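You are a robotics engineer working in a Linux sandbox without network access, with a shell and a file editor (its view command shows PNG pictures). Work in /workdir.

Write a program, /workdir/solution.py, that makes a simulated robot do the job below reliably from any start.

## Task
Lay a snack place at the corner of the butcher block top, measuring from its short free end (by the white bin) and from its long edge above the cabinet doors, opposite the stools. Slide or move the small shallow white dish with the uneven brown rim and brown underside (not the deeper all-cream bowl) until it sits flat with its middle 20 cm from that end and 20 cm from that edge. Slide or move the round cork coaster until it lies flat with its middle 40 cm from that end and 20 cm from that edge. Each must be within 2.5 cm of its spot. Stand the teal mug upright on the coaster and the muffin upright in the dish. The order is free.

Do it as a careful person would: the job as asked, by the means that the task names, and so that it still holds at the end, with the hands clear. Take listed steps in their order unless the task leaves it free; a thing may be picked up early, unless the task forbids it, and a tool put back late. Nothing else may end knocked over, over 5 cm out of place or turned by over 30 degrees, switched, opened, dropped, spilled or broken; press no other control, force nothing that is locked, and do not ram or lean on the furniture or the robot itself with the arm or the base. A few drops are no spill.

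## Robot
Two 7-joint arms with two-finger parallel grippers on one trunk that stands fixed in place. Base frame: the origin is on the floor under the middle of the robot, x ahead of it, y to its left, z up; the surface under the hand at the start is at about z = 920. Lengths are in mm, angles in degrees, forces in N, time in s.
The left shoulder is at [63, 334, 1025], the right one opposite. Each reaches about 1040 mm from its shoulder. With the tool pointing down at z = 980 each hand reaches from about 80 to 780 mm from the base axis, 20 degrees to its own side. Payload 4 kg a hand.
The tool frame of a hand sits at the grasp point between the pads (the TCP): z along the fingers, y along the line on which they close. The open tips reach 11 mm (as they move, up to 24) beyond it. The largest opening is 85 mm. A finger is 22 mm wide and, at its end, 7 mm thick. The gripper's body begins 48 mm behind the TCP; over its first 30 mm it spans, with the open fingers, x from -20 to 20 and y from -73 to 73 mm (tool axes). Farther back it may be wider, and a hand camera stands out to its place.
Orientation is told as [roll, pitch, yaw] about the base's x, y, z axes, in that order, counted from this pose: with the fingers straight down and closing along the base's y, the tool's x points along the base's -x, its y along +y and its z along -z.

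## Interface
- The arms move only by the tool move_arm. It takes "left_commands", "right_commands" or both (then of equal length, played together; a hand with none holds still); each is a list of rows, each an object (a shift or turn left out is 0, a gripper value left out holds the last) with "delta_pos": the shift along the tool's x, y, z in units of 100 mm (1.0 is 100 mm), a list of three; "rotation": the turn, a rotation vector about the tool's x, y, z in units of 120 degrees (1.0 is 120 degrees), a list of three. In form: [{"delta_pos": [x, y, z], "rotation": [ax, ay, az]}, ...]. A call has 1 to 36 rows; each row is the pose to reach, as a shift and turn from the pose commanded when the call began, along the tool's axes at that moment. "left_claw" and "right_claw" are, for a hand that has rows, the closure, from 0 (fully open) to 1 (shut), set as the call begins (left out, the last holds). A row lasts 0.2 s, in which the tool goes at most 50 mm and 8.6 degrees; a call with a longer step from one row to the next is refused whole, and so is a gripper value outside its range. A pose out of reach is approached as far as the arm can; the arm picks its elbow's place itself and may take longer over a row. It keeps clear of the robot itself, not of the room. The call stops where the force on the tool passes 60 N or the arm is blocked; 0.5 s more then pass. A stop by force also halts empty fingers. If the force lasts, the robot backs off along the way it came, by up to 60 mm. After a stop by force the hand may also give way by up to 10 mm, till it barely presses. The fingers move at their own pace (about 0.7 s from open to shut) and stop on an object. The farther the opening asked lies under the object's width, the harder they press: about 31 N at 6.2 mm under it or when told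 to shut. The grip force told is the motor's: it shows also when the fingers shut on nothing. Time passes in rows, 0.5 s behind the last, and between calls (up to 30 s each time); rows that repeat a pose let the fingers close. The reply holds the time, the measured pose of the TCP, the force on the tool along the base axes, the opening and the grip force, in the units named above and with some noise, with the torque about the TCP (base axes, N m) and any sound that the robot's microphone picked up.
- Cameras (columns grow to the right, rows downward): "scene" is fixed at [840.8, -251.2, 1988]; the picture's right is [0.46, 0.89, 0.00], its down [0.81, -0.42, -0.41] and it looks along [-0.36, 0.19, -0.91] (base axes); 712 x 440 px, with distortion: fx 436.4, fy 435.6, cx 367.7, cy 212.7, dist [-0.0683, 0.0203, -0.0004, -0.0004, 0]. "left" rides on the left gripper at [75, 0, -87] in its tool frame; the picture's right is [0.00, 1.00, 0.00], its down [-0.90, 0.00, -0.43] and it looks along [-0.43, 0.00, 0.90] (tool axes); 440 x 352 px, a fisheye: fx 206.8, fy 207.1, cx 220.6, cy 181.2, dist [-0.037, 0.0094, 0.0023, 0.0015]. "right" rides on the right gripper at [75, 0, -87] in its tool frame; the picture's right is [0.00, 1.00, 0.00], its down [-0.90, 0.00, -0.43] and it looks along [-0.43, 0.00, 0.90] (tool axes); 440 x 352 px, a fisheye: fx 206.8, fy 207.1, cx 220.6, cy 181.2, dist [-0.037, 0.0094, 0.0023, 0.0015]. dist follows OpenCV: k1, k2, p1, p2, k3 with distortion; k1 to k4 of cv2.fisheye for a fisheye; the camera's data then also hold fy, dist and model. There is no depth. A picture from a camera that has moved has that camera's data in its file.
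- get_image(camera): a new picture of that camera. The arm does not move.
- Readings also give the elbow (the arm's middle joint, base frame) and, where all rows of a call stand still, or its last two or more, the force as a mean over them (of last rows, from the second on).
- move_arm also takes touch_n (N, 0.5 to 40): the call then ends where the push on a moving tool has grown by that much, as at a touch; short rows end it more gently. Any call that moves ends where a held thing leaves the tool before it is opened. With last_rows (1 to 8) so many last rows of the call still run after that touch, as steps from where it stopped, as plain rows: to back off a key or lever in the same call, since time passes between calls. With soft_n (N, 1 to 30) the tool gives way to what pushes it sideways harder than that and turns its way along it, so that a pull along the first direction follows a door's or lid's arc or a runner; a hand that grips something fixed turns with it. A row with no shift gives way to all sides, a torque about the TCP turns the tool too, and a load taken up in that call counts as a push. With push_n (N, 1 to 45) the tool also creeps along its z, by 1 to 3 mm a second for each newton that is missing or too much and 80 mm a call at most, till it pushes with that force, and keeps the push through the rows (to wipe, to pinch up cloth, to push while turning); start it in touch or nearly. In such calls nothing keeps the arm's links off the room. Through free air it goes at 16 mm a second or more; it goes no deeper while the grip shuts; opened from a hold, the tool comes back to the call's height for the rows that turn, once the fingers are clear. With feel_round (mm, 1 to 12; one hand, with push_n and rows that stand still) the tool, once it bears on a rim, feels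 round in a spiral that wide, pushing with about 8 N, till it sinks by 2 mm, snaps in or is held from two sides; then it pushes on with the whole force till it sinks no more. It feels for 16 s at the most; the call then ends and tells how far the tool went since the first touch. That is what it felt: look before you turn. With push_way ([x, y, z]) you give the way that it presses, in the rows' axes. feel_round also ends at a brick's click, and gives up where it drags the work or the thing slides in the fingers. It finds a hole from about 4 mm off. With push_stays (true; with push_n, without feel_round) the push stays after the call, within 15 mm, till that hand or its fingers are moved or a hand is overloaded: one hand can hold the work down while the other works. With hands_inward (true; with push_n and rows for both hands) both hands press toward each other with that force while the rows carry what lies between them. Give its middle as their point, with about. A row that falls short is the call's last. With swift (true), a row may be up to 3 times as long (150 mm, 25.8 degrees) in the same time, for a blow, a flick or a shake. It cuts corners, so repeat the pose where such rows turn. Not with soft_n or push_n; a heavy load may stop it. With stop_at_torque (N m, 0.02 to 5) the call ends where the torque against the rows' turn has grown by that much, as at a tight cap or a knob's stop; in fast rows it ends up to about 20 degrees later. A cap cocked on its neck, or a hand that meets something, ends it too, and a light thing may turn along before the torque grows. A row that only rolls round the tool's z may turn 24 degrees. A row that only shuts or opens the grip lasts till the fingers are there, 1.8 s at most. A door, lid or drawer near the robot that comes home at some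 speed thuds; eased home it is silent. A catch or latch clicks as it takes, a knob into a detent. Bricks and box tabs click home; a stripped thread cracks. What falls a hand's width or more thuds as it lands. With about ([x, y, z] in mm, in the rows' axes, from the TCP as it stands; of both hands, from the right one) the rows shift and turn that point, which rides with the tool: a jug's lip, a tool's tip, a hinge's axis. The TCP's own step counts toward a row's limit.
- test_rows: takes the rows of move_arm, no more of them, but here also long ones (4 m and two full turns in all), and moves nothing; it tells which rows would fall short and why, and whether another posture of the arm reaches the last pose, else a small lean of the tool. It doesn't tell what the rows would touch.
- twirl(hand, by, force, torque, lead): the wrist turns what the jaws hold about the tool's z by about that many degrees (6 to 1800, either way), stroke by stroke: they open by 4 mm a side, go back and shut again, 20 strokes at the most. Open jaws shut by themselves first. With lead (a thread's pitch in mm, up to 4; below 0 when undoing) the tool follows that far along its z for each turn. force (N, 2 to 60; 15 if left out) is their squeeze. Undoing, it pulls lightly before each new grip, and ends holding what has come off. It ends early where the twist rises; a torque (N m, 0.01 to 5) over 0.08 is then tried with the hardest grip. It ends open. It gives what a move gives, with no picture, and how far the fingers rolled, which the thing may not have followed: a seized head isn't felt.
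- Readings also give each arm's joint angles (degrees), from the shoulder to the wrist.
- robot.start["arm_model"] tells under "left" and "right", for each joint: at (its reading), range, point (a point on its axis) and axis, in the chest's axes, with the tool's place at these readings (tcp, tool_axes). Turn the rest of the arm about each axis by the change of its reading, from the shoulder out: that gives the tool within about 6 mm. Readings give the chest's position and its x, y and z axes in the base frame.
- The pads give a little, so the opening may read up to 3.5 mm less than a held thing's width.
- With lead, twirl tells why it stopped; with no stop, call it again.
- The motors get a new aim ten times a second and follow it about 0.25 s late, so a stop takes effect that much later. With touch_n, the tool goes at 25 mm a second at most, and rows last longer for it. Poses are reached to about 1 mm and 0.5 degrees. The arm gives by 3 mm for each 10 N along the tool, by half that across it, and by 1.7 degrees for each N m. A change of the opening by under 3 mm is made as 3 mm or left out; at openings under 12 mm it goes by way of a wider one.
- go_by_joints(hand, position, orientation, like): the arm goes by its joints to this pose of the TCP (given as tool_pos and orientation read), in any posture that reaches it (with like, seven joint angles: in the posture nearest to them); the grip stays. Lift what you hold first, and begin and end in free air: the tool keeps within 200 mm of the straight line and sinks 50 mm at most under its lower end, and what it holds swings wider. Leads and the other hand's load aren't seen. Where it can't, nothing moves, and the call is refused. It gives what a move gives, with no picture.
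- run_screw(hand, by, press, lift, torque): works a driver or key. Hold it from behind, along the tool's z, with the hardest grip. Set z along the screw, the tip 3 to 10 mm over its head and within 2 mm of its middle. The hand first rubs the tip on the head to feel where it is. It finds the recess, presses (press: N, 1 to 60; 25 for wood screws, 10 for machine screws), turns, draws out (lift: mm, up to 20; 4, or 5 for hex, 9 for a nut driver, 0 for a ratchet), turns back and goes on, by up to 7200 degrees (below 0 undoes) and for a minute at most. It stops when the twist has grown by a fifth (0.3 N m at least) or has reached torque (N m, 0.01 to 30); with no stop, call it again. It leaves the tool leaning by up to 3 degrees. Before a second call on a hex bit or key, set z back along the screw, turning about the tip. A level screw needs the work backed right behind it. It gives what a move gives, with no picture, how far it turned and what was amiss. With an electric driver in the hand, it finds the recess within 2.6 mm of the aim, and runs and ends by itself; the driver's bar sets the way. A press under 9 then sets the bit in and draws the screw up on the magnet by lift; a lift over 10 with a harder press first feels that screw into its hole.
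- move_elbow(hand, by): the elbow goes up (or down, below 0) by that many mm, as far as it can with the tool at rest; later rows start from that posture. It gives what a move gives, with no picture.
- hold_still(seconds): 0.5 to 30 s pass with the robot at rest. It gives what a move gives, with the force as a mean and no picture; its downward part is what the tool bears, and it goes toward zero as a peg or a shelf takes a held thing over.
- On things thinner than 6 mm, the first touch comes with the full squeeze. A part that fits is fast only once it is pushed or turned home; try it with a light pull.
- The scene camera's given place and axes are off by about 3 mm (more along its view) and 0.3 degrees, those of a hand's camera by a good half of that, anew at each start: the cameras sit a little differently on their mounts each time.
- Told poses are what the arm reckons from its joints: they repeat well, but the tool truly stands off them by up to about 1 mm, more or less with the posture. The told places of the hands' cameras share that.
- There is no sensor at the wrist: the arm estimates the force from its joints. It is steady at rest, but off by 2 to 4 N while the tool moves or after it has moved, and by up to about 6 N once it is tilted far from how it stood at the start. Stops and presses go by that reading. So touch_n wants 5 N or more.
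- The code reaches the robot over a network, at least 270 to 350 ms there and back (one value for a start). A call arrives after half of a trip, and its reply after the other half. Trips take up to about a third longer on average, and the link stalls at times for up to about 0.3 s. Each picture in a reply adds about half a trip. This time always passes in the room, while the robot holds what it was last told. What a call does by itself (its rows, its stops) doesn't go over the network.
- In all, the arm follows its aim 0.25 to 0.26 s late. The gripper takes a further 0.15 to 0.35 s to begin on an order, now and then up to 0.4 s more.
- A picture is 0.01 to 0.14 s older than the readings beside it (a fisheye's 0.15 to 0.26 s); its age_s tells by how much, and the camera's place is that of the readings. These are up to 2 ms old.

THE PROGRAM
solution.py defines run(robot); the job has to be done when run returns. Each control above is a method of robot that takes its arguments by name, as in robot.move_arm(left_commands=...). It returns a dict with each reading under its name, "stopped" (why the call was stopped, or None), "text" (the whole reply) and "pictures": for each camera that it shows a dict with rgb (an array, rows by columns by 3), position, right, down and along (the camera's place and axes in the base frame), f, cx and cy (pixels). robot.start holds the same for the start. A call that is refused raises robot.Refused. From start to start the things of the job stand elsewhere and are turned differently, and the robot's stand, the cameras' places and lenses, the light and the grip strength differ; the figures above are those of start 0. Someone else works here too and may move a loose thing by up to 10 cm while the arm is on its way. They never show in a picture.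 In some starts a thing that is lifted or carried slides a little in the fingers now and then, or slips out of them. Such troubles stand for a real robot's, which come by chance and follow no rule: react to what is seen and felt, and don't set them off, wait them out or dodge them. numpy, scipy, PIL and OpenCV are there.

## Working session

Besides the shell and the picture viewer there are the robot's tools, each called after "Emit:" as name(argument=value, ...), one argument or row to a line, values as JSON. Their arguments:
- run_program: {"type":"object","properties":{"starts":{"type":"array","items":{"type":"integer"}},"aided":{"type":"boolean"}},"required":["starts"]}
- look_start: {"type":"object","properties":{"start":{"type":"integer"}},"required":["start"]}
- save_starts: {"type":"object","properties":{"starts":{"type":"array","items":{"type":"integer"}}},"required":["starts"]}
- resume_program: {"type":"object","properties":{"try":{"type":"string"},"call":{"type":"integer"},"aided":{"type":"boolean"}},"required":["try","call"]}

Start 0 reads:
time_s: 0.0
left_tool_pos: [353.3, 127.1, 1158.0]
left_orientation: [0.0, -0.1, -0.1]
left_wrist_force: [0.0, 0.0, 0.0]
left_wrist_torque: [0.0, 0.0, 0.0]
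left_width: 85.3
left_finger_force: 0.0
left_joint angles: [35.8, 5.8, 1.5, 79.8, -0.2, 94.3, 145.9]
left_elbow: [98.0, 309.0, 1443.0]
right_tool_pos: [346.0, -147.4, 1186.9]
right_orientation: [0.0, 0.0, 0.0]
right_wrist_force: [0.0, 0.0, 0.0]
right_wrist_torque: [0.0, 0.0, 0.0]
right_width: 85.3
right_finger_force: 0.0
right_joint angles: [32.2, 4.0, -0.1, 76.5, 0.0, 99.5, 147.7]
right_elbow: [87.9, -319.0, 1445.0]
chest position: [0.0, 0.0, 1024.8]
chest axes: [[1.0, 0.0004, 0.0], [-0.0004, 1.0, 0.0], [0.0, 0.0, 1.0]]
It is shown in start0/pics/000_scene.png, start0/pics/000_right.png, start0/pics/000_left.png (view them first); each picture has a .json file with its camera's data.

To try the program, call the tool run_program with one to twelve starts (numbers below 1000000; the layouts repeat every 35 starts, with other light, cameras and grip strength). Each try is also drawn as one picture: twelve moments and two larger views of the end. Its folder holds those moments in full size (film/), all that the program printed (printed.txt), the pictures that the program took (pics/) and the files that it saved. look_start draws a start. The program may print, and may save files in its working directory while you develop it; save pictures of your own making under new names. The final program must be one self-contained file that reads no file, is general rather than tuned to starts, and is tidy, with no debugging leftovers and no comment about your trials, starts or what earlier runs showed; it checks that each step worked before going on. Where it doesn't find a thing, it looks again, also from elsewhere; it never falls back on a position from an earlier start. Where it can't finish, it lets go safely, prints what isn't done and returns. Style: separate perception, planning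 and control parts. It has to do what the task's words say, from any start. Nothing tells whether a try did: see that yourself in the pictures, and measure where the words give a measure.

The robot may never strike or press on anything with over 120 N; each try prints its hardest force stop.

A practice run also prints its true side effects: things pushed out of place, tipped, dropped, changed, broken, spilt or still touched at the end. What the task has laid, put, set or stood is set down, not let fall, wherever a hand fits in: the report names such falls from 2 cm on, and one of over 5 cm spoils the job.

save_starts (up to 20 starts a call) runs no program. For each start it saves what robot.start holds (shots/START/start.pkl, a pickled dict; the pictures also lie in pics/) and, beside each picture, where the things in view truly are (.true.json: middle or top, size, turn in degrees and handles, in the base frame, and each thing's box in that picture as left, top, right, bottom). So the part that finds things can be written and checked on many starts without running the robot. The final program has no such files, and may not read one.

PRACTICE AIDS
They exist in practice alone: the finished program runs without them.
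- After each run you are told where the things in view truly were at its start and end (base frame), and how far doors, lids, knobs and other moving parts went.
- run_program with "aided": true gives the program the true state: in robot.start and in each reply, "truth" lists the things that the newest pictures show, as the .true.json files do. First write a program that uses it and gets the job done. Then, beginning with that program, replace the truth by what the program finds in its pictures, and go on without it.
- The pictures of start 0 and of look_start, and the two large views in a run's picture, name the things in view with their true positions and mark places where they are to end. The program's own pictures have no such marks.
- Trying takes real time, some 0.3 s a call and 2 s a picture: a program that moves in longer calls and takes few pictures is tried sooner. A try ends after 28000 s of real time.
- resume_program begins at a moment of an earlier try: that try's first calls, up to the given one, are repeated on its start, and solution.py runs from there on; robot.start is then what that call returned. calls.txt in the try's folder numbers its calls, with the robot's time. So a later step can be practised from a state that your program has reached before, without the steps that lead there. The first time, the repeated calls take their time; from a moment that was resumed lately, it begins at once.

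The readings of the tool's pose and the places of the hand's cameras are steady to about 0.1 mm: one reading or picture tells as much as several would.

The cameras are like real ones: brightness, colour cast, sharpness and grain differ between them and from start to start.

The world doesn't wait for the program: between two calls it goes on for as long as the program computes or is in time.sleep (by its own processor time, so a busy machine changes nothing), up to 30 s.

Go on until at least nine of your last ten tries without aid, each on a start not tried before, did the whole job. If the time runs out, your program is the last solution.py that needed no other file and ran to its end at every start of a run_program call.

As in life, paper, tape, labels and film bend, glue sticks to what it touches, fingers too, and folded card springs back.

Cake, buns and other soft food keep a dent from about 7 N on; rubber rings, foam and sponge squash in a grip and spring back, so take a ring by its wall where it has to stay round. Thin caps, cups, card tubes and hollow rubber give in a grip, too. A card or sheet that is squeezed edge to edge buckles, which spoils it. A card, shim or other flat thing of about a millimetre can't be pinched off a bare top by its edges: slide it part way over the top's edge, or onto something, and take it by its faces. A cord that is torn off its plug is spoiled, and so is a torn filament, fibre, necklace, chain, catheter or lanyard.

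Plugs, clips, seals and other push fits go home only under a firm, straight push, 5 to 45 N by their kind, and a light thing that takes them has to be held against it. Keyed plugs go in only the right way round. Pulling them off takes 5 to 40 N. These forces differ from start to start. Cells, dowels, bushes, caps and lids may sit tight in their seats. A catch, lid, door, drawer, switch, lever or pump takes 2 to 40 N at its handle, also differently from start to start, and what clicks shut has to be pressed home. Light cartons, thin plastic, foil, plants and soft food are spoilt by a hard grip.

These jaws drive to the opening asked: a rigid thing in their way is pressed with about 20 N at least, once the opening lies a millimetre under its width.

```bash
cd /workdir; ls -laR . | head -50; cat start0/pics/*.json; nproc; free -g; python3 -c "import numpy, scipy, cv2, PIL; print(numpy.__version__, scipy.__version__, cv2.__version__, PIL.__version__)"; python3 --version; pip list 2>/dev/null
```

```text
.:
total 16
drwxr-xr-x  4 agent agent 4096 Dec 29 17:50 .
drwxr-xr-x 22 root  root  4096 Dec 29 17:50 ..
drwxr-xr-x  2 agent agent 4096 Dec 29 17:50 pics
drwxr-xr-x  3 agent agent 4096 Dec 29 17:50 start0

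./pics:
total 8
drwxr-xr-x 2 agent agent 4096 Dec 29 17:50 .
drwxr-xr-x 4 agent agent 4096 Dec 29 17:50 ..

./start0:
total 12
drwxr-xr-x 3 agent agent 4096 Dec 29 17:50 .
drwxr-xr-x 4 agent agent 4096 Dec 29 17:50 ..
drwxr-xr-x 2 agent agent 4096 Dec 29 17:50 pics

./start0/pics:
total 936
drwxr-xr-x 2 agent agent   4096 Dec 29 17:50 .
drwxr-xr-x 3 agent agent   4096 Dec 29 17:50 ..
-rw-r--r-- 1 agent agent    270 Jan  1  1970 000_left.json
-rw-r--r-- 1 agent agent 247178 Jan  1  1970 000_left.png
-rw-r--r-- 1 agent agent    270 Jan  1  1970 000_right.json
-rw-r--r-- 1 agent agent 198122 Jan  1  1970 000_right.png
-rw-r--r-- 1 agent agent    274 Jan  1  1970 000_scene.json
-rw-r--r-- 1 agent agent 485562 Jan  1  1970 000_scene.png
{"position": [278.2, 127.1, 1244.8], "right": [0.0009, 1.0, -0.0017], "down": [0.9024, -0.0002, 0.4311], "along": [0.4311, -0.0019, -0.9024], "f": 206.8, "cx": 220.6, "cy": 181.2, "fy": 207.1, "dist": [-0.037, 0.0094, 0.0023, 0.0015], "model": "fisheye", "age_s": 0.219}{"position": [271.2, -147.3, 1274.7], "right": [-0.0021, 1.0, -0.0006], "down": [0.9029, 0.0023, 0.4298], "along": [0.4298, 0.0003, -0.9029], "f": 206.8, "cx": 220.6, "cy": 181.2, "fy": 207.1, "dist": [-0.037, 0.0094, 0.0023, 0.0015], "model": "fisheye", "age_s": 0.233}{"position": [840.8, -251.2, 1988.0], "right": [0.4624, 0.8867, 0.0], "down": [0.8093, -0.422, -0.4087], "along": [-0.3624, 0.189, -0.9127], "f": 436.4, "cx": 367.7, "cy": 212.7, "fy": 435.6, "dist": [-0.0683, 0.0203, -0.0004, -0.0004, 0], "model": "radial", "age_s": 0.091}2
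               total        used        free      shared  buff/cache   available
Mem:               3           0           3           0           0           3
Swap:              0           0           0
2.3.5 1.16.1 4.12.0 12.3.0
Python 3.13.15
```

View /workdir/start0/pics/000_scene.png

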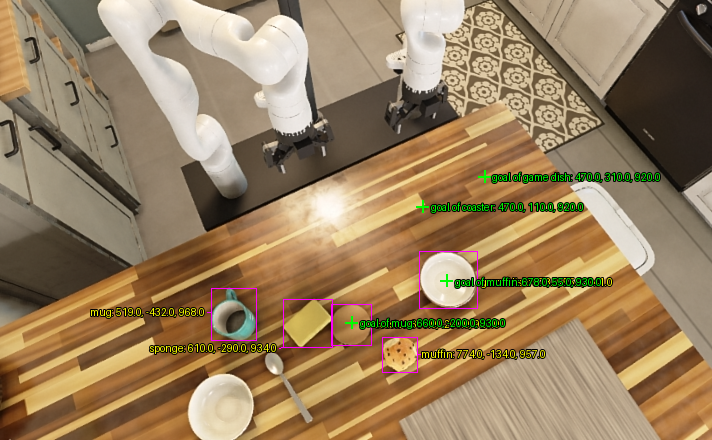

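View /workdir/start0/pics/000_left.png

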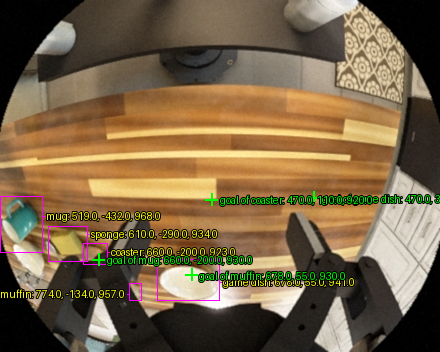

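View /workdir/start0/pics/000_right.png

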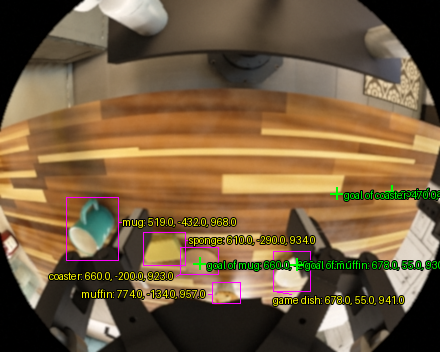

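Emit:
save_starts(
  starts=[0,1,2,3,4,5,6,7,8,9,10,11,12,13,14,15,16,17,18,19],
)

```text
shots/0: start.pkl, pics/000_scene.true.json, pics/000_right.true.json, pics/000_left.true.json
shots/1: start.pkl, pics/000_scene.true.json, pics/000_right.true.json, pics/000_left.true.json
shots/2: start.pkl, pics/000_scene.true.json, pics/000_right.true.json, pics/000_left.true.json
shots/3: start.pkl, pics/000_scene.true.json, pics/000_right.true.json, pics/000_left.true.json
shots/4: start.pkl, pics/000_scene.true.json, pics/000_right.true.json, pics/000_left.true.json
shots/5: start.pkl, pics/000_scene.true.json, pics/000_right.true.json, pics/000_left.true.json
shots/6: start.pkl, pics/000_scene.true.json, pics/000_right.true.json, pics/000_left.true.json
shots/7: start.pkl, pics/000_scene.true.json, pics/000_right.true.json, pics/000_left.true.json
shots/8: start.pkl, pics/000_scene.true.json, pics/000_right.true.json, pics/000_left.true.json
shots/9: start.pkl, pics/000_scene.true.json, pics/000_right.true.json, pics/000_left.true.json
shots/10: start.pkl, pics/000_scene.true.json, pics/000_right.true.json, pics/000_left.true.json
shots/11: start.pkl, pics/000_scene.true.json, pics/000_right.true.json, pics/000_left.true.json
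shots/12: start.pkl, pics/000_scene.true.json, pics/000_right.true.json, pics/000_left.true.json
shots/13: start.pkl, pics/000_scene.true.json, pics/000_right.true.json, pics/000_left.true.json
shots/14: start.pkl, pics/000_scene.true.json, pics/000_right.true.json, pics/000_left.true.json
shots/15: start.pkl, pics/000_scene.true.json, pics/000_right.true.json, pics/000_left.true.json
shots/16: start.pkl, pics/000_scene.true.json, pics/000_right.true.json, pics/000_left.true.json
shots/17: start.pkl, pics/000_scene.true.json, pics/000_right.true.json, pics/000_left.true.json
shots/18: start.pkl, pics/000_scene.true.json, pics/000_right.true.json, pics/000_left.true.json
shots/19: start.pkl, pics/000_scene.true.json, pics/000_right.true.json, pics/000_left.true.json
```

```bash
cd /workdir; ls shots shots/0 shots/0/pics; cat shots/0/pics/000_scene.true.json; python3 -c "
import pickle
s=pickle.load(open('shots/0/start.pkl','rb'))
for k,v in s.items():
    if k=='pictures':
        for c,p in v.items(): print(c,{a:(b if a!='rgb' else b.shape) for a,b in p.items()})
    else: print(k,repr(v))
"
```

```text
shots:
0
1
10
11
12
13
14
15
16
17
18
19
2
3
4
5
6
7
8
9

shots/0:
pics
start.pkl

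shots/0/pics:
000_left.json
000_left.png
000_left.true.json
000_right.json
000_right.png
000_right.true.json
000_scene.json
000_scene.png
000_scene.true.json
{"time_s": 0.0, "things": [{"name": "game dish", "centre": [678.0, 55.0, 941.0], "size": [140.0, 136.0, 42.0], "yaw": -5.0, "tilt": 0, "foot_top_z": [920.0, 962.0], "box": [419, 251, 477, 308]}, {"name": "butcher block top", "top": [780.0, -220.0, 920.0], "size": [1360.0, 960.0], "yaw": 90.0}, {"name": "coaster", "centre": [660.0, -200.0, 923.0], "size": [96.0, 96.0, 7.0], "yaw": 90.0, "tilt": 0, "foot_top_z": [920.0, 927.0], "box": [331, 304, 371, 345]}, {"name": "mug", "centre": [519.0, -432.0, 968.0], "size": [117.0, 78.0, 95.0], "yaw": 166.0, "tilt": 0, "foot_top_z": [920.0, 1015.0], "handles": [[469.0, -420.0, 974.0]], "box": [211, 288, 256, 340]}, {"name": "muffin", "centre": [774.0, -134.0, 957.0], "size": [75.0, 75.0, 75.0], "yaw": 104.0, "tilt": 0, "foot_top_z": [920.0, 995.0], "box": [382, 337, 417, 372]}, {"name": "sponge", "centre": [610.0, -290.0, 934.0], "corners": [[568.0, -251.0, 932.0], [593.0, -344.0, 936.0], [652.0, -328.0, 936.0], [627.0, -236.0, 936.0]], "top_z": 948.0, "box": [283, 299, 332, 347]}]}stopped None
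text 'time_s: 0.0\nleft_tool_pos: [353.3, 127.1, 1158.0]\nleft_orientation: [0.0, -0.1, -0.1]\nleft_wrist_force: [0.0, 0.0, 0.0]\nleft_wrist_torque: [0.0, 0.0, 0.0]\nleft_width: 85.3\nleft_finger_force: 0.0\nleft_joint angles: [35.8, 5.8, 1.5, 79.8, -0.2, 94.3, 145.9]\nleft_elbow: [98.0, 309.0, 1443.0]\nright_tool_pos: [346.0, -147.4, 1186.9]\nright_orientation: [0.0, 0.0, 0.0]\nright_wrist_force: [0.0, 0.0, 0.0]\nright_wrist_torque: [0.0, 0.0, 0.0]\nright_width: 85.3\nright_finger_force: 0.0\nright_joint angles: [32.2, 4.0, -0.1, 76.5, 0.0, 99.5, 147.7]\nright_elbow: [87.9, -319.0, 1445.0]\nchest position: [0.0, 0.0, 1024.8]\nchest axes: [[1.0, 0.0004, 0.0], [-0.0004, 1.0, 0.0], [0.0, 0.0, 1.0]]'
time_s 0.0
left_tool_pos [353.3, 127.1, 1158.0]
left_orientation [0.0, -0.1, -0.1]
left_wrist_force [0.0, 0.0, 0.0]
left_wrist_torque [0.0, 0.0, 0.0]
left_width 85.3
left_finger_force 0.0
left_joint angles [35.8, 5.8, 1.5, 79.8, -0.2, 94.3, 145.9]
left_elbow [98.0, 309.0, 1443.0]
right_tool_pos [346.0, -147.4, 1186.9]
right_orientation [0.0, 0.0, 0.0]
right_wrist_force [0.0, 0.0, 0.0]
right_wrist_torque [0.0, 0.0, 0.0]
right_width 85.3
right_finger_force 0.0
right_joint angles [32.2, 4.0, -0.1, 76.5, 0.0, 99.5, 147.7]
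right_elbow [87.9, -319.0, 1445.0]
chest position [0.0, 0.0, 1024.8]
chest axes [[1.0, 0.0004, 0.0], [-0.0004, 1.0, 0.0], [0.0, 0.0, 1.0]]
scene {'position': array([ 840.8, -251.2, 1988. ]), 'right': array([0.4624, 0.8867, 0.    ]), 'down': array([ 0.8093, -0.422 , -0.4087]), 'along': array([-0.3624,  0.189 , -0.9127]), 'f': 436.4, 'cx': 367.7, 'cy': 212.7, 'fy': 435.6, 'dist': array([-0.0683,  0.0203, -0.0004, -0.0004,  0.    ]), 'model': 'radial', 'age_s': 0.091, 'rgb': (440, 712, 3)}
right {'position': array([ 271.2, -147.3, 1274.7]), 'right': array([-2.1e-03,  1.0e+00, -6.0e-04]), 'down': array([0.9029, 0.0023, 0.4298]), 'along': array([ 4.298e-01,  3.000e-04, -9.029e-01]), 'f': 206.8, 'cx': 220.6, 'cy': 181.2, 'fy': 207.1, 'dist': array([-0.037 ,  0.0094,  0.0023,  0.0015]), 'model': 'fisheye', 'age_s': 0.233, 'rgb': (352, 440, 3)}
left {'position': array([ 278.2,  127.1, 1244.8]), 'right': array([ 9.0e-04,  1.0e+00, -1.7e-03]), 'down': array([ 9.024e-01, -2.000e-04,  4.311e-01]), 'along': array([ 0.4311, -0.0019, -0.9024]), 'f': 206.8, 'cx': 220.6, 'cy': 181.2, 'fy': 207.1, 'dist': array([-0.037 ,  0.0094,  0.0023,  0.0015]), 'model': 'fisheye', 'age_s': 0.219, 'rgb': (352, 440, 3)}
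arm_model {'left': {'at': [35.81, 5.81, 1.52, 79.8, -0.15, 94.31, 145.86], 'range': [[-175.0, 175.0], [-126.0, 126.0], [-175.0, 175.0], [2.0, 145.0], [-175.0, 175.0], [-117.0, 117.0], [-175.0, 175.0]], 'point': [[60.0, 330.0, -128.4], [63.1, 334.4, 0.0], [84.2, 327.1, 209.3], [97.8, 309.3, 418.6], [265.9, 186.9, 434.5], [353.1, 127.3, 442.6], [353.2, 127.0, 275.2]], 'axis': [[0.0, 0.0, -1.0], [0.5851, 0.811, 0.0], [0.0821, -0.0593, 0.9949], [0.5634, 0.8262, 0.0027], [0.8236, -0.562, 0.0765], [0.5636, 0.826, 0.0], [0.0012, -0.0008, -1.0]], 'slides': [False, False, False, False, False, False, False], 'tcp': [353.3, 126.9, 133.1], 'tool_axes': [[-1.0, 0.0029, -0.0012], [0.0029, 1.0, -0.0008], [0.0012, -0.0008, -1.0]]}, 'right': {'at': [32.19, 3.99, -0.14, 76.5, 0.0, 99.53, 147.68], 'range': [[-175.0, 175.0], [-126.0, 126.0], [-175.0, 175.0], [2.0, 145.0], [-175.0, 175.0], [-117.0, 117.0], [-175.0, 175.0]], 'point': [[60.0, -330.0, -128.4], [62.9, -334.5, 0.0], [78.6, -332.2, 209.9], [87.6, -319.0, 419.7], [257.9, -203.7, 454.2], [346.1, -147.7, 471.7], [345.9, -147.5, 304.2]], 'axis': [[0.0, 0.0, 1.0], [-0.5327, 0.8463, 0.0], [-0.0588, -0.037, -0.9976], [-0.5347, 0.845, 0.0002], [-0.8334, -0.5273, -0.1653], [-0.5347, 0.845, 0.0002], [0.0004, -0.0001, 1.0]], 'slides': [False, False, False, False, False, False, False], 'tcp': [345.9, -147.5, 162.2], 'tool_axes': [[-1.0, -0.0001, 0.0004], [-0.0001, 1.0, 0.0001], [-0.0004, 0.0001, -1.0]]}}
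```

Emit:
save_starts(
  starts=[20,21,22,23,24,25,26,27,28,29,30,31,32,33,34,35,36,37,38,39],
)

```text
shots/20: start.pkl, pics/000_scene.true.json, pics/000_right.true.json, pics/000_left.true.json
shots/21: start.pkl, pics/000_scene.true.json, pics/000_right.true.json, pics/000_left.true.json
shots/22: start.pkl, pics/000_scene.true.json, pics/000_right.true.json, pics/000_left.true.json
shots/23: start.pkl, pics/000_scene.true.json, pics/000_right.true.json, pics/000_left.true.json
shots/24: start.pkl, pics/000_scene.true.json, pics/000_right.true.json, pics/000_left.true.json
shots/25: start.pkl, pics/000_scene.true.json, pics/000_right.true.json, pics/000_left.true.json
shots/26: start.pkl, pics/000_scene.true.json, pics/000_right.true.json, pics/000_left.true.json
shots/27: start.pkl, pics/000_scene.true.json, pics/000_right.true.json, pics/000_left.true.json
shots/28: start.pkl, pics/000_scene.true.json, pics/000_right.true.json, pics/000_left.true.json
shots/29: start.pkl, pics/000_scene.true.json, pics/000_right.true.json, pics/000_left.true.json
shots/30: start.pkl, pics/000_scene.true.json, pics/000_right.true.json, pics/000_left.true.json
shots/31: start.pkl, pics/000_scene.true.json, pics/000_right.true.json, pics/000_left.true.json
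shots/32: start.pkl, pics/000_scene.true.json, pics/000_right.true.json, pics/000_left.true.json
shots/33: start.pkl, pics/000_scene.true.json, pics/000_right.true.json, pics/000_left.true.json
shots/34: start.pkl, pics/000_scene.true.json, pics/000_right.true.json, pics/000_left.true.json
shots/35: start.pkl, pics/000_scene.true.json, pics/000_right.true.json, pics/000_left.true.json
shots/36: start.pkl, pics/000_scene.true.json, pics/000_right.true.json, pics/000_left.true.json
shots/37: start.pkl, pics/000_scene.true.json, pics/000_right.true.json, pics/000_left.true.json
shots/38: start.pkl, pics/000_scene.true.json, pics/000_right.true.json, pics/000_left.true.json
shots/39: start.pkl, pics/000_scene.true.json, pics/000_right.true.json, pics/000_left.true.json
```

```bash
cd /workdir; mkdir -p dev; cat > dev/summ.py <<'E'
import pickle, json, numpy as np, cv2
ims=[]
for i in range(40):
    s=pickle.load(open(f'shots/{i}/start.pkl','rb'))
    t=json.load(open(f'shots/{i}/pics/000_scene.true.json'))
    p=s['pictures']['scene']
    print(i,'cam',p['position'],p['along'],p['f'],p['rgb'].shape, s['left_tool_pos'],s['right_tool_pos'])
    for th in t['things']:
        print('    ',th['name'],th.get('centre',th.get('top')),th.get('size'),th.get('yaw'),th.get('handles',''))
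    ims.append(cv2.putText(p['rgb'].copy(),str(i),(5,30),0,1,(255,0,0),2))
for k in range(0,40,6):
    g=ims[k:k+6]
    g=[cv2.resize(x,(712,440)) for x in g]
    while len(g)<6: g.append(np.zeros_like(g[0]))
    m=np.vstack([np.hstack(g[j:j+2]) for j in (0,2,4)])
    cv2.imwrite(f'dev/m{k//6}.png',m[...,::-1])
E
python3 dev/summ.py
```

```text
0 cam [ 840.8 -251.2 1988. ] [-0.3624  0.189  -0.9127] 436.4 (440, 712, 3) [353.3, 127.1, 1158.0] [346.0, -147.4, 1186.9]
     game dish [678.0, 55.0, 941.0] [140.0, 136.0, 42.0] -5.0 
     butcher block top [780.0, -220.0, 920.0] [1360.0, 960.0] 90.0 
     coaster [660.0, -200.0, 923.0] [96.0, 96.0, 7.0] 90.0 
     mug [519.0, -432.0, 968.0] [117.0, 78.0, 95.0] 166.0 [[469.0, -420.0, 974.0]]
     muffin [774.0, -134.0, 957.0] [75.0, 75.0, 75.0] 104.0 
     sponge [610.0, -290.0, 934.0] None None 
1 cam [ 454.7 -298.5 2029.5] [ 0.0562  0.183  -0.9815] 405.1 (440, 712, 3) [372.6, 53.7, 1169.0] [307.0, -218.3, 1238.0]
     game dish [496.0, 84.0, 941.0] [140.0, 136.0, 42.0] 5.0 
     butcher block top [780.0, -270.0, 920.0] [1360.0, 960.0] 90.0 
     coaster [660.0, -250.0, 923.0] [96.0, 96.0, 7.0] 90.0 
     mug [305.0, -419.0, 968.0] [117.0, 78.0, 95.0] 85.0 [[309.0, -368.0, 974.0]]
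     muffin [814.0, -309.0, 957.0] [75.0, 75.0, 75.0] 100.0 
     sponge [610.0, -340.0, 934.0] None None 
2 cam [ 616.4   94.5 1998.8] [-0.1222  0.0098 -0.9925] 439.5 (440, 712, 3) [340.2, 160.8, 1187.5] [361.5, -104.7, 1190.7]
     game dish [518.0, 254.0, 941.0] [140.0, 136.0, 42.0] 133.0 
     butcher block top [780.0, -170.0, 920.0] [1360.0, 960.0] 90.0 
     coaster [660.0, -150.0, 923.0] [96.0, 96.0, 7.0] 90.0 
     mug [493.0, -252.0, 968.0] [117.0, 78.0, 95.0] -76.0 [[505.0, -302.0, 974.0]]
     muffin [806.0, 4.0, 957.0] [75.0, 75.0, 75.0] -156.0 
     sponge [610.0, -240.0, 934.0] None None 
3 cam [ 372.4 -288.4 2032.4] [ 0.1017  0.1766 -0.979 ] 455.4 (440, 712, 3) [442.2, 125.9, 1122.6] [387.7, -246.7, 1122.7]
     game dish [584.0, 72.0, 941.0] [140.0, 136.0, 42.0] -64.0 
     butcher block top [830.0, -320.0, 920.0] [1360.0, 960.0] 90.0 
     coaster [710.0, -300.0, 923.0] [96.0, 96.0, 7.0] 90.0 
     mug [514.0, -499.0, 968.0] [117.0, 78.0, 95.0] 87.0 [[517.0, -448.0, 974.0]]
     muffin [875.0, 34.0, 957.0] [75.0, 75.0, 75.0] -11.0 
     sponge [660.0, -390.0, 934.0] None None 
4 cam [ 486.7  352.  1904.5] [-0.1725 -0.3383 -0.9251] 549.6 (440, 712, 3) [331.7, 177.6, 1224.4] [434.0, -152.0, 1122.5]
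     game dish [654.0, 116.0, 941.0] [140.0, 136.0, 42.0] -158.0 
     butcher block top [680.0, -220.0, 920.0] [1360.0, 960.0] 90.0 
     coaster [560.0, -200.0, 923.0] [96.0, 96.0, 7.0] 90.0 
     mug [372.0, -30.0, 968.0] [117.0, 78.0, 95.0] -17.0 [[421.0, -45.0, 974.0]]
     muffin [631.0, -26.0, 957.0] [75.0, 75.0, 75.0] -90.0 
     sponge [510.0, -290.0, 934.0] None None 
     spoon [621.0, -390.0, 923.0] [29.0, 178.0, 6.0] 98.0 
     bowl [600.0, -530.0, 951.0] [140.0, 136.0, 61.0] 90.0 
5 cam [ 401.2  187.8 2079.6] [ 0.0939 -0.1945 -0.9764] 435.2 (440, 712, 3) [345.7, 531.7, 1155.2] [326.4, -187.5, 1201.0]
     game dish [648.0, 146.0, 941.0] [140.0, 136.0, 42.0] 63.0 
     butcher block top [780.0, -320.0, 920.0] [1360.0, 960.0] 90.0 
     coaster [660.0, -300.0, 923.0] [96.0, 96.0, 7.0] 90.0 
     mug [475.0, -267.0, 968.0] [117.0, 78.0, 95.0] 96.0 [[469.0, -216.0, 974.0]]
     muffin [782.0, -313.0, 957.0] [75.0, 75.0, 75.0] 28.0 
     sponge [610.0, -390.0, 934.0] None None 
6 cam [ 836.3  233.6 1984.2] [-0.2928 -0.1461 -0.9449] 567.7 (440, 712, 3) [422.3, 182.9, 1122.1] [431.2, -159.9, 1122.7]
     game dish [514.0, 256.0, 941.0] [140.0, 136.0, 42.0] -128.0 
     butcher block top [830.0, -170.0, 920.0] [1360.0, 960.0] 90.0 
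     coaster [710.0, -150.0, 923.0] [96.0, 96.0, 7.0] 90.0 
     mug [500.0, -338.0, 968.0] [117.0, 78.0, 95.0] 59.0 [[526.0, -294.0, 974.0]]
     muffin [883.0, -64.0, 957.0] [75.0, 75.0, 75.0] 81.0 
     sponge [660.0, -240.0, 934.0] None None 
     spoon [771.0, -340.0, 923.0] [29.0, 178.0, 6.0] 98.0 
7 cam [ 747.9  162.6 1930. ] [-0.2644 -0.1692 -0.9495] 567.7 (440, 712, 3) [426.4, 172.1, 1122.8] [420.4, -186.7, 1123.0]
     game dish [644.0, -31.0, 941.0] [140.0, 136.0, 42.0] 137.0 
     butcher block top [830.0, -270.0, 920.0] [1360.0, 960.0] 90.0 
     coaster [710.0, -250.0, 923.0] [96.0, 96.0, 7.0] 90.0 
     mug [398.0, -100.0, 968.0] [117.0, 78.0, 95.0] 153.0 [[353.0, -77.0, 974.0]]
     muffin [816.0, -93.0, 957.0] [75.0, 75.0, 75.0] 99.0 
     sponge [660.0, -340.0, 934.0] None None 
8 cam [ 668.5   49.4 1993.2] [-0.2289 -0.0209 -0.9732] 463.0 (440, 712, 3) [397.7, 231.5, 1179.2] [452.1, -86.4, 1122.9]
     game dish [532.0, 335.0, 941.0] [140.0, 136.0, 42.0] -126.0 
     butcher block top [680.0, -170.0, 920.0] [1360.0, 960.0] 90.0 
     coaster [560.0, -150.0, 923.0] [96.0, 96.0, 7.0] 90.0 
     mug [317.0, -350.0, 968.0] [117.0, 78.0, 95.0] 112.0 [[298.0, -302.0, 974.0]]
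     muffin [734.0, 54.0, 957.0] [75.0, 75.0, 75.0] -23.0 
     sponge [510.0, -240.0, 934.0] None None 
     spoon [621.0, -340.0, 923.0] [29.0, 178.0, 6.0] 98.0 
9 cam [ 778.8  204.8 2058.3] [-0.3213 -0.0964 -0.9421] 536.4 (440, 712, 3) [324.5, 559.2, 1170.2] [423.9, -177.8, 1156.6]
     game dish [618.0, 229.0, 941.0] [140.0, 136.0, 42.0] 118.0 
     butcher block top [730.0, -270.0, 920.0] [1360.0, 960.0] 90.0 
     coaster [610.0, -250.0, 923.0] [96.0, 96.0, 7.0] 90.0 
     mug [426.0, -212.0, 968.0] [117.0, 78.0, 95.0] -78.0 [[436.0, -262.0, 974.0]]
     muffin [783.0, -260.0, 957.0] [75.0, 75.0, 75.0] -131.0 
     sponge [560.0, -340.0, 934.0] None None 
     spoon [671.0, -440.0, 923.0] [29.0, 178.0, 6.0] 98.0 
10 cam [ 713.3   -4.7 2007.8] [-0.1518  0.0235 -0.9881] 517.0 (440, 712, 3) [355.6, 123.3, 1198.5] [421.0, -185.3, 1154.4]
     game dish [408.0, 89.0, 941.0] [140.0, 136.0, 42.0] 8.0 
     butcher block top [680.0, -220.0, 920.0] [1360.0, 960.0] 90.0 
     coaster [560.0, -200.0, 923.0] [96.0, 96.0, 7.0] 90.0 
     mug [242.0, -209.0, 968.0] [117.0, 78.0, 95.0] -177.0 [[191.0, -211.0, 974.0]]
     muffin [776.0, -276.0, 957.0] [75.0, 75.0, 75.0] -111.0 
     sponge [510.0, -290.0, 934.0] None None 
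     spoon [621.0, -390.0, 923.0] [29.0, 178.0, 6.0] 98.0 
     bowl [600.0, -530.0, 951.0] [140.0, 136.0, 61.0] 90.0 
11 cam [ 700.7 -131.7 2139.4] [-0.2118  0.0725 -0.9746] 477.9 (440, 712, 3) [346.3, 531.1, 1193.6] [414.7, -198.2, 1158.6]
     game dish [815.0, 107.0, 941.0] [140.0, 136.0, 42.0] 8.0 
     butcher block top [780.0, -320.0, 920.0] [1360.0, 960.0] 90.0 
     coaster [660.0, -300.0, 923.0] [96.0, 96.0, 7.0] 90.0 
     mug [324.0, -529.0, 968.0] [117.0, 78.0, 95.0] -75.0 [[337.0, -579.0, 974.0]]
     muffin [798.0, -40.0, 957.0] [75.0, 75.0, 75.0] 98.0 
     sponge [610.0, -390.0, 934.0] None None 
12 cam [ 647.6  194.1 1906.8] [-0.2324 -0.213  -0.949 ] 567.7 (440, 712, 3) [440.1, 132.5, 1123.5] [335.3, -169.3, 1207.8]
     game dish [584.0, -68.0, 941.0] [140.0, 136.0, 42.0] -166.0 
     butcher block top [780.0, -270.0, 920.0] [1360.0, 960.0] 90.0 
     coaster [660.0, -250.0, 923.0] [96.0, 96.0, 7.0] 90.0 
     mug [458.0, -242.0, 968.0] [117.0, 78.0, 95.0] -108.0 [[443.0, -291.0, 974.0]]
     muffin [688.0, 94.0, 957.0] [75.0, 75.0, 75.0] -14.0 
     sponge [610.0, -340.0, 934.0] None None 
13 cam [ 894.6 -101.3 1938.4] [-0.3889  0.0962 -0.9162] 437.4 (440, 712, 3) [356.9, 120.2, 1181.4] [334.4, -172.1, 1193.6]
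     game dish [783.0, 3.0, 941.0] [140.0, 136.0, 42.0] -176.0 
     butcher block top [780.0, -220.0, 920.0] [1360.0, 960.0] 90.0 
     coaster [660.0, -200.0, 923.0] [96.0, 96.0, 7.0] 90.0 
     mug [371.0, -277.0, 968.0] [117.0, 78.0, 95.0] 145.0 [[329.0, -248.0, 974.0]]
     muffin [651.0, -45.0, 957.0] [75.0, 75.0, 75.0] 171.0 
     sponge [610.0, -290.0, 934.0] None None 
14 cam [ 714.3  215.7 2035.2] [-0.2653 -0.0411 -0.9633] 522.8 (440, 712, 3) [293.0, 590.7, 1164.5] [360.0, -108.8, 1178.1]
     game dish [623.0, 251.0, 941.0] [140.0, 136.0, 42.0] 80.0 
     butcher block top [780.0, -170.0, 920.0] [1360.0, 960.0] 90.0 
     coaster [660.0, -150.0, 923.0] [96.0, 96.0, 7.0] 90.0 
     mug [357.0, -327.0, 968.0] [117.0, 78.0, 95.0] 102.0 [[346.0, -277.0, 974.0]]
     muffin [677.0, 0.0, 957.0] [75.0, 75.0, 75.0] 42.0 
     sponge [610.0, -240.0, 934.0] None None 
15 cam [ 611.8  185.1 2079.6] [-0.2034 -0.1684 -0.9645] 567.7 (440, 712, 3) [331.9, 550.4, 1148.7] [333.1, -175.7, 1193.2]
     game dish [589.0, 170.0, 941.0] [140.0, 136.0, 42.0] 60.0 
     butcher block top [730.0, -270.0, 920.0] [1360.0, 960.0] 90.0 
     coaster [610.0, -250.0, 923.0] [96.0, 96.0, 7.0] 90.0 
     mug [300.0, -441.0, 968.0] [117.0, 78.0, 95.0] 91.0 [[300.0, -390.0, 974.0]]
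     muffin [779.0, -21.0, 957.0] [75.0, 75.0, 75.0] 128.0 
     sponge [560.0, -340.0, 934.0] None None 
16 cam [ 474.9  194.3 2026.1] [ 0.0716 -0.1534 -0.9856] 372.6 (440, 712, 3) [331.7, 178.6, 1216.5] [342.1, -156.9, 1176.3]
     game dish [461.0, 193.0, 941.0] [140.0, 136.0, 42.0] -158.0 
     butcher block top [780.0, -220.0, 920.0] [1360.0, 960.0] 90.0 
     coaster [660.0, -200.0, 923.0] [96.0, 96.0, 7.0] 90.0 
     mug [486.0, -418.0, 968.0] [117.0, 78.0, 95.0] 86.0 [[490.0, -367.0, 974.0]]
     muffin [844.0, 63.0, 957.0] [75.0, 75.0, 75.0] 106.0 
     sponge [610.0, -290.0, 934.0] None None 
17 cam [ 755.6 -131.4 2092. ] [-0.2358  0.0099 -0.9717] 467.5 (440, 712, 3) [372.2, 56.3, 1172.8] [361.1, -285.1, 1204.1]
     game dish [661.0, -74.0, 941.0] [140.0, 136.0, 42.0] -107.0 
     butcher block top [780.0, -370.0, 920.0] [1360.0, 960.0] 90.0 
     coaster [660.0, -350.0, 923.0] [96.0, 96.0, 7.0] 90.0 
     mug [405.0, -627.0, 968.0] [117.0, 78.0, 95.0] -68.0 [[424.0, -675.0, 974.0]]
     muffin [824.0, -312.0, 957.0] [75.0, 75.0, 75.0] -180.0 
     sponge [610.0, -440.0, 934.0] None None 
18 cam [ 819.6  123.4 1920.8] [-0.333  -0.1495 -0.931 ] 567.7 (440, 712, 3) [360.3, 108.2, 1191.9] [403.0, -221.4, 1122.6]
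     game dish [727.0, -8.0, 941.0] [140.0, 136.0, 42.0] 38.0 
     butcher block top [780.0, -320.0, 920.0] [1360.0, 960.0] 90.0 
     coaster [660.0, -300.0, 923.0] [96.0, 96.0, 7.0] 90.0 
     mug [518.0, -128.0, 968.0] [117.0, 78.0, 95.0] 116.0 [[495.0, -82.0, 974.0]]
     muffin [812.0, -205.0, 957.0] [75.0, 75.0, 75.0] 2.0 
     sponge [610.0, -390.0, 934.0] None None 
     spoon [721.0, -490.0, 923.0] [29.0, 178.0, 6.0] 98.0 
19 cam [ 709.     8.5 2055.2] [-0.2212  0.0183 -0.9751] 394.0 (440, 712, 3) [348.1, 142.6, 1180.6] [408.3, -211.9, 1169.6]
     game dish [642.0, 87.0, 941.0] [140.0, 136.0, 42.0] 96.0 
     butcher block top [780.0, -270.0, 920.0] [1360.0, 960.0] 90.0 
     coaster [660.0, -250.0, 923.0] [96.0, 96.0, 7.0] 90.0 
     mug [413.0, -458.0, 968.0] [117.0, 78.0, 95.0] 9.0 [[464.0, -450.0, 974.0]]
     muffin [847.0, -18.0, 957.0] [75.0, 75.0, 75.0] -64.0 
     sponge [610.0, -340.0, 934.0] None None 
     spoon [721.0, -440.0, 923.0] [29.0, 178.0, 6.0] 98.0 
20 cam [ 696.1 -113.9 2019.7] [-0.2619  0.0633 -0.963 ] 447.5 (440, 712, 3) [360.9, 106.5, 1207.3] [379.9, -259.1, 1198.6]
     game dish [484.0, 65.0, 941.0] [140.0, 136.0, 42.0] 128.0 
     butcher block top [680.0, -220.0, 920.0] [1360.0, 960.0] 90.0 
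     coaster [560.0, -200.0, 923.0] [96.0, 96.0, 7.0] 90.0 
     mug [327.0, -383.0, 968.0] [117.0, 78.0, 95.0] -159.0 [[279.0, -401.0, 974.0]]
     muffin [705.0, -186.0, 957.0] [75.0, 75.0, 75.0] 63.0 
     sponge [510.0, -290.0, 934.0] None None 
     spoon [621.0, -390.0, 923.0] [29.0, 178.0, 6.0] 98.0 
     bowl [600.0, -530.0, 951.0] [140.0, 136.0, 61.0] 90.0 
21 cam [ 286.5   75.2 2028.2] [ 0.1089 -0.0213 -0.9938] 467.3 (440, 712, 3) [326.8, 556.8, 1186.9] [411.8, -203.4, 1163.7]
     game dish [613.0, 168.0, 941.0] [140.0, 136.0, 42.0] 180.0 
     butcher block top [680.0, -270.0, 920.0] [1360.0, 960.0] 90.0 
     coaster [560.0, -250.0, 923.0] [96.0, 96.0, 7.0] 90.0 
     mug [224.0, -150.0, 968.0] [117.0, 78.0, 95.0] 61.0 [[249.0, -104.0, 974.0]]
     muffin [673.0, -197.0, 957.0] [75.0, 75.0, 75.0] -170.0 
     sponge [510.0, -340.0, 934.0] None None 
     spoon [621.0, -440.0, 923.0] [29.0, 178.0, 6.0] 98.0 
22 cam [ 514.2   58.2 1987. ] [ 6.040e-02 -2.000e-04 -9.982e-01] 455.9 (440, 712, 3) [437.8, 141.6, 1122.7] [357.5, -116.0, 1191.4]
     game dish [554.0, 18.0, 941.0] [140.0, 136.0, 42.0] -8.0 
     butcher block top [830.0, -220.0, 920.0] [1360.0, 960.0] 90.0 
     coaster [710.0, -200.0, 923.0] [96.0, 96.0, 7.0] 90.0 
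     mug [520.0, -152.0, 968.0] [117.0, 78.0, 95.0] -52.0 [[552.0, -193.0, 974.0]]
     muffin [906.0, 17.0, 957.0] [75.0, 75.0, 75.0] 95.0 
     sponge [660.0, -290.0, 934.0] None None 
23 cam [ 220.7 -246.1 1989.1] [ 0.1817  0.2106 -0.9605] 438.1 (440, 712, 3) [341.3, 158.2, 1214.4] [343.8, -152.7, 1181.9]
     game dish [448.0, 193.0, 941.0] [140.0, 136.0, 42.0] 37.0 
     butcher block top [780.0, -220.0, 920.0] [1360.0, 960.0] 90.0 
     coaster [660.0, -200.0, 923.0] [96.0, 96.0, 7.0] 90.0 
     mug [341.0, -408.0, 968.0] [117.0, 78.0, 95.0] 1.0 [[392.0, -407.0, 974.0]]
     muffin [885.0, -276.0, 957.0] [75.0, 75.0, 75.0] -99.0 
     sponge [610.0, -290.0, 934.0] None None 
24 cam [ 765.5   99.8 1956.8] [-0.2684 -0.1262 -0.955 ] 521.0 (440, 712, 3) [431.8, 158.9, 1122.7] [420.9, -184.6, 1148.8]
     game dish [584.0, 215.0, 941.0] [140.0, 136.0, 42.0] 99.0 
     butcher block top [780.0, -270.0, 920.0] [1360.0, 960.0] 90.0 
     coaster [660.0, -250.0, 923.0] [96.0, 96.0, 7.0] 90.0 
     mug [556.0, -485.0, 968.0] [117.0, 78.0, 95.0] 68.0 [[576.0, -437.0, 974.0]]
     muffin [557.0, -67.0, 957.0] [75.0, 75.0, 75.0] -126.0 
     sponge [610.0, -340.0, 934.0] None None 
     spoon [721.0, -440.0, 923.0] [29.0, 178.0, 6.0] 98.0 
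25 cam [ 738.5  -27.1 2338.5] [-0.1776  0.0061 -0.9841] 567.7 (440, 712, 3) [382.2, 256.9, 1183.1] [425.0, -175.3, 1122.5]
     game dish [610.0, 324.0, 941.0] [140.0, 136.0, 42.0] 172.0 
     butcher block top [830.0, -170.0, 920.0] [1360.0, 960.0] 90.0 
     coaster [710.0, -150.0, 923.0] [96.0, 96.0, 7.0] 90.0 
     mug [599.0, -407.0, 968.0] [117.0, 78.0, 95.0] -16.0 [[648.0, -421.0, 974.0]]
     muffin [726.0, 15.0, 957.0] [75.0, 75.0, 75.0] 154.0 
     sponge [660.0, -240.0, 934.0] None None 
     spoon [771.0, -340.0, 923.0] [29.0, 178.0, 6.0] 98.0 
26 cam [ 664.4   32.3 2138.4] [-0.116   0.0238 -0.993 ] 513.3 (440, 712, 3) [321.4, 562.7, 1181.6] [420.2, -185.7, 1122.4]
     game dish [744.0, 240.0, 941.0] [140.0, 136.0, 42.0] -13.0 
     butcher block top [830.0, -270.0, 920.0] [1360.0, 960.0] 90.0 
     coaster [710.0, -250.0, 923.0] [96.0, 96.0, 7.0] 90.0 
     mug [467.0, -468.0, 968.0] [117.0, 78.0, 95.0] -46.0 [[502.0, -506.0, 974.0]]
     muffin [715.0, 19.0, 957.0] [75.0, 75.0, 75.0] -11.0 
     sponge [660.0, -340.0, 934.0] None None 
27 cam [ 616.  -460.1 2271.6] [-0.0674  0.3222 -0.9443] 528.7 (440, 712, 3) [447.8, 105.7, 1122.8] [394.1, -236.6, 1122.8]
     game dish [689.0, 32.0, 941.0] [140.0, 136.0, 42.0] 164.0 
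     butcher block top [830.0, -270.0, 920.0] [1360.0, 960.0] 90.0 
     coaster [710.0, -250.0, 923.0] [96.0, 96.0, 7.0] 90.0 
     mug [530.0, -374.0, 968.0] [117.0, 78.0, 95.0] -169.0 [[479.0, -383.0, 974.0]]
     muffin [617.0, -125.0, 957.0] [75.0, 75.0, 75.0] -60.0 
     sponge [660.0, -340.0, 934.0] None None 
28 cam [ 278.1  -31.6 1970.4] [ 0.0976 -0.0218 -0.995 ] 461.9 (440, 712, 3) [373.6, 49.9, 1219.3] [355.3, -291.5, 1180.3]
     game dish [578.0, 124.0, 941.0] [140.0, 136.0, 42.0] 123.0 
     butcher block top [680.0, -370.0, 920.0] [1360.0, 960.0] 90.0 
     coaster [560.0, -350.0, 923.0] [96.0, 96.0, 7.0] 90.0 
     mug [239.0, -374.0, 968.0] [117.0, 78.0, 95.0] -79.0 [[249.0, -425.0, 974.0]]
     muffin [519.0, -224.0, 957.0] [75.0, 75.0, 75.0] 76.0 
     sponge [510.0, -440.0, 934.0] None None 
     spoon [621.0, -540.0, 923.0] [29.0, 178.0, 6.0] 98.0 
29 cam [ 760.    55.6 1916.5] [-0.3539 -0.0182 -0.9351] 488.3 (440, 712, 3) [357.7, 117.3, 1186.5] [343.8, -152.5, 1204.2]
     game dish [423.0, 41.0, 941.0] [140.0, 136.0, 42.0] -135.0 
     butcher block top [680.0, -220.0, 920.0] [1360.0, 960.0] 90.0 
     coaster [560.0, -200.0, 923.0] [96.0, 96.0, 7.0] 90.0 
     mug [233.0, -180.0, 968.0] [117.0, 78.0, 95.0] 126.0 [[203.0, -139.0, 974.0]]
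     muffin [699.0, -168.0, 957.0] [75.0, 75.0, 75.0] 80.0 
     sponge [510.0, -290.0, 934.0] None None 
     spoon [621.0, -390.0, 923.0] [29.0, 178.0, 6.0] 98.0 
30 cam [ 631.2   32.1 2003.4] [-0.1203 -0.0032 -0.9927] 480.6 (440, 712, 3) [338.8, 164.1, 1211.6] [342.6, -156.5, 1202.7]
     game dish [576.0, -8.0, 941.0] [140.0, 136.0, 42.0] 96.0 
     butcher block top [780.0, -220.0, 920.0] [1360.0, 960.0] 90.0 
     coaster [660.0, -200.0, 923.0] [96.0, 96.0, 7.0] 90.0 
     mug [376.0, -323.0, 968.0] [117.0, 78.0, 95.0] -124.0 [[347.0, -366.0, 974.0]]
     muffin [754.0, 148.0, 957.0] [75.0, 75.0, 75.0] -159.0 
     sponge [610.0, -290.0, 934.0] None None 
31 cam [ 550.  -499.1 2233.4] [-0.0675  0.3921 -0.9175] 556.2 (440, 712, 3) [444.7, 117.4, 1122.7] [386.9, -248.3, 1163.6]
     game dish [497.0, -60.0, 941.0] [140.0, 136.0, 42.0] 163.0 
     butcher block top [780.0, -220.0, 920.0] [1360.0, 960.0] 90.0 
     coaster [660.0, -200.0, 923.0] [96.0, 96.0, 7.0] 90.0 
     mug [381.0, -301.0, 968.0] [117.0, 78.0, 95.0] -36.0 [[423.0, -331.0, 974.0]]
     muffin [679.0, -49.0, 957.0] [75.0, 75.0, 75.0] -167.0 
     sponge [610.0, -290.0, 934.0] None None 
     spoon [721.0, -390.0, 923.0] [29.0, 178.0, 6.0] 98.0 
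32 cam [ 735.7 -132.8 1977.4] [-0.2075  0.1055 -0.9725] 359.9 (440, 712, 3) [365.1, 91.0, 1206.3] [346.3, -146.8, 1209.7]
     game dish [605.0, 155.0, 941.0] [140.0, 136.0, 42.0] 71.0 
     butcher block top [780.0, -270.0, 920.0] [1360.0, 960.0] 90.0 
     coaster [660.0, -250.0, 923.0] [96.0, 96.0, 7.0] 90.0 
     mug [454.0, -100.0, 968.0] [117.0, 78.0, 95.0] -42.0 [[492.0, -134.0, 974.0]]
     muffin [815.0, -318.0, 957.0] [75.0, 75.0, 75.0] -1.0 
     sponge [610.0, -340.0, 934.0] None None 
33 cam [ 822.4  -30.1 1895.5] [-0.3549 -0.0091 -0.9349] 437.6 (440, 712, 3) [359.5, 110.9, 1206.9] [325.4, -188.5, 1217.8]
     game dish [579.0, 225.0, 941.0] [140.0, 136.0, 42.0] 147.0 
     butcher block top [730.0, -320.0, 920.0] [1360.0, 960.0] 90.0 
     coaster [610.0, -300.0, 923.0] [96.0, 96.0, 7.0] 90.0 
     mug [462.0, -182.0, 968.0] [117.0, 78.0, 95.0] -31.0 [[506.0, -208.0, 974.0]]
     muffin [791.0, -57.0, 957.0] [75.0, 75.0, 75.0] -90.0 
     sponge [560.0, -390.0, 934.0] None None 
34 cam [ 717.4 -323.8 1893.9] [-0.2854  0.2674 -0.9204] 386.2 (440, 712, 3) [451.5, 87.5, 1122.7] [358.9, -287.4, 1179.8]
     game dish [494.0, -64.0, 941.0] [140.0, 136.0, 42.0] -60.0 
     butcher block top [780.0, -320.0, 920.0] [1360.0, 960.0] 90.0 
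     coaster [660.0, -300.0, 923.0] [96.0, 96.0, 7.0] 90.0 
     mug [418.0, -333.0, 968.0] [117.0, 78.0, 95.0] -160.0 [[369.0, -350.0, 974.0]]
     muffin [687.0, -73.0, 957.0] [75.0, 75.0, 75.0] -41.0 
     sponge [610.0, -390.0, 934.0] None None 
35 cam [ 826.5  156.9 1983.2] [-0.3304 -0.1356 -0.934 ] 567.4 (440, 712, 3) [361.1, 106.0, 1211.7] [418.5, -190.1, 1122.3]
     game dish [678.0, 55.0, 941.0] [140.0, 136.0, 42.0] -5.0 
     butcher block top [780.0, -220.0, 920.0] [1360.0, 960.0] 90.0 
     coaster [660.0, -200.0, 923.0] [96.0, 96.0, 7.0] 90.0 
     mug [519.0, -432.0, 968.0] [117.0, 78.0, 95.0] 166.0 [[469.0, -420.0, 974.0]]
     muffin [774.0, -134.0, 957.0] [75.0, 75.0, 75.0] 104.0 
     sponge [610.0, -290.0, 934.0] None None 
     spoon [721.0, -390.0, 923.0] [29.0, 178.0, 6.0] 98.0 
36 cam [ 794.3 -374.5 1977.5] [-0.2981  0.2069 -0.9318] 386.5 (440, 712, 3) [453.6, 77.1, 1122.7] [307.4, -217.2, 1228.3]
     game dish [496.0, 84.0, 941.0] [140.0, 136.0, 42.0] 5.0 
     butcher block top [780.0, -270.0, 920.0] [1360.0, 960.0] 90.0 
     coaster [660.0, -250.0, 923.0] [96.0, 96.0, 7.0] 90.0 
     mug [305.0, -419.0, 968.0] [117.0, 78.0, 95.0] 85.0 [[309.0, -368.0, 974.0]]
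     muffin [814.0, -309.0, 957.0] [75.0, 75.0, 75.0] 100.0 
     sponge [610.0, -340.0, 934.0] None None 
37 cam [ 739.9   89.8 1980. ] [-0.238  -0.03   -0.9708] 470.4 (440, 712, 3) [385.1, 251.4, 1185.7] [444.9, -116.7, 1122.7]
     game dish [518.0, 254.0, 941.0] [140.0, 136.0, 42.0] 133.0 
     butcher block top [780.0, -170.0, 920.0] [1360.0, 960.0] 90.0 
     coaster [660.0, -150.0, 923.0] [96.0, 96.0, 7.0] 90.0 
     mug [493.0, -252.0, 968.0] [117.0, 78.0, 95.0] -76.0 [[505.0, -302.0, 974.0]]
     muffin [806.0, 4.0, 957.0] [75.0, 75.0, 75.0] -156.0 
     sponge [610.0, -240.0, 934.0] None None 
     spoon [721.0, -340.0, 923.0] [29.0, 178.0, 6.0] 98.0 
38 cam [ 977.7 -214.7 1988.7] [-0.4052  0.0596 -0.9123] 481.6 (440, 712, 3) [356.0, 121.6, 1163.8] [399.6, -227.5, 1145.9]
     game dish [584.0, 72.0, 941.0] [140.0, 136.0, 42.0] -64.0 
     butcher block top [830.0, -320.0, 920.0] [1360.0, 960.0] 90.0 
     coaster [710.0, -300.0, 923.0] [96.0, 96.0, 7.0] 90.0 
     mug [514.0, -499.0, 968.0] [117.0, 78.0, 95.0] 87.0 [[517.0, -448.0, 974.0]]
     muffin [875.0, 34.0, 957.0] [75.0, 75.0, 75.0] -11.0 
     sponge [660.0, -390.0, 934.0] None None 
39 cam [ 828.2  -60.3 2248. ] [-0.3342  0.0784 -0.9392] 567.7 (440, 712, 3) [410.3, 208.2, 1166.3] [363.4, -98.8, 1157.5]
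     game dish [654.0, 116.0, 941.0] [140.0, 136.0, 42.0] -158.0 
     butcher block top [680.0, -220.0, 920.0] [1360.0, 960.0] 90.0 
     coaster [560.0, -200.0, 923.0] [96.0, 96.0, 7.0] 90.0 
     mug [372.0, -30.0, 968.0] [117.0, 78.0, 95.0] -17.0 [[421.0, -45.0, 974.0]]
     muffin [631.0, -26.0, 957.0] [75.0, 75.0, 75.0] -90.0 
     sponge [510.0, -290.0, 934.0] None None 
     spoon [621.0, -390.0, 923.0] [29.0, 178.0, 6.0] 98.0 
```

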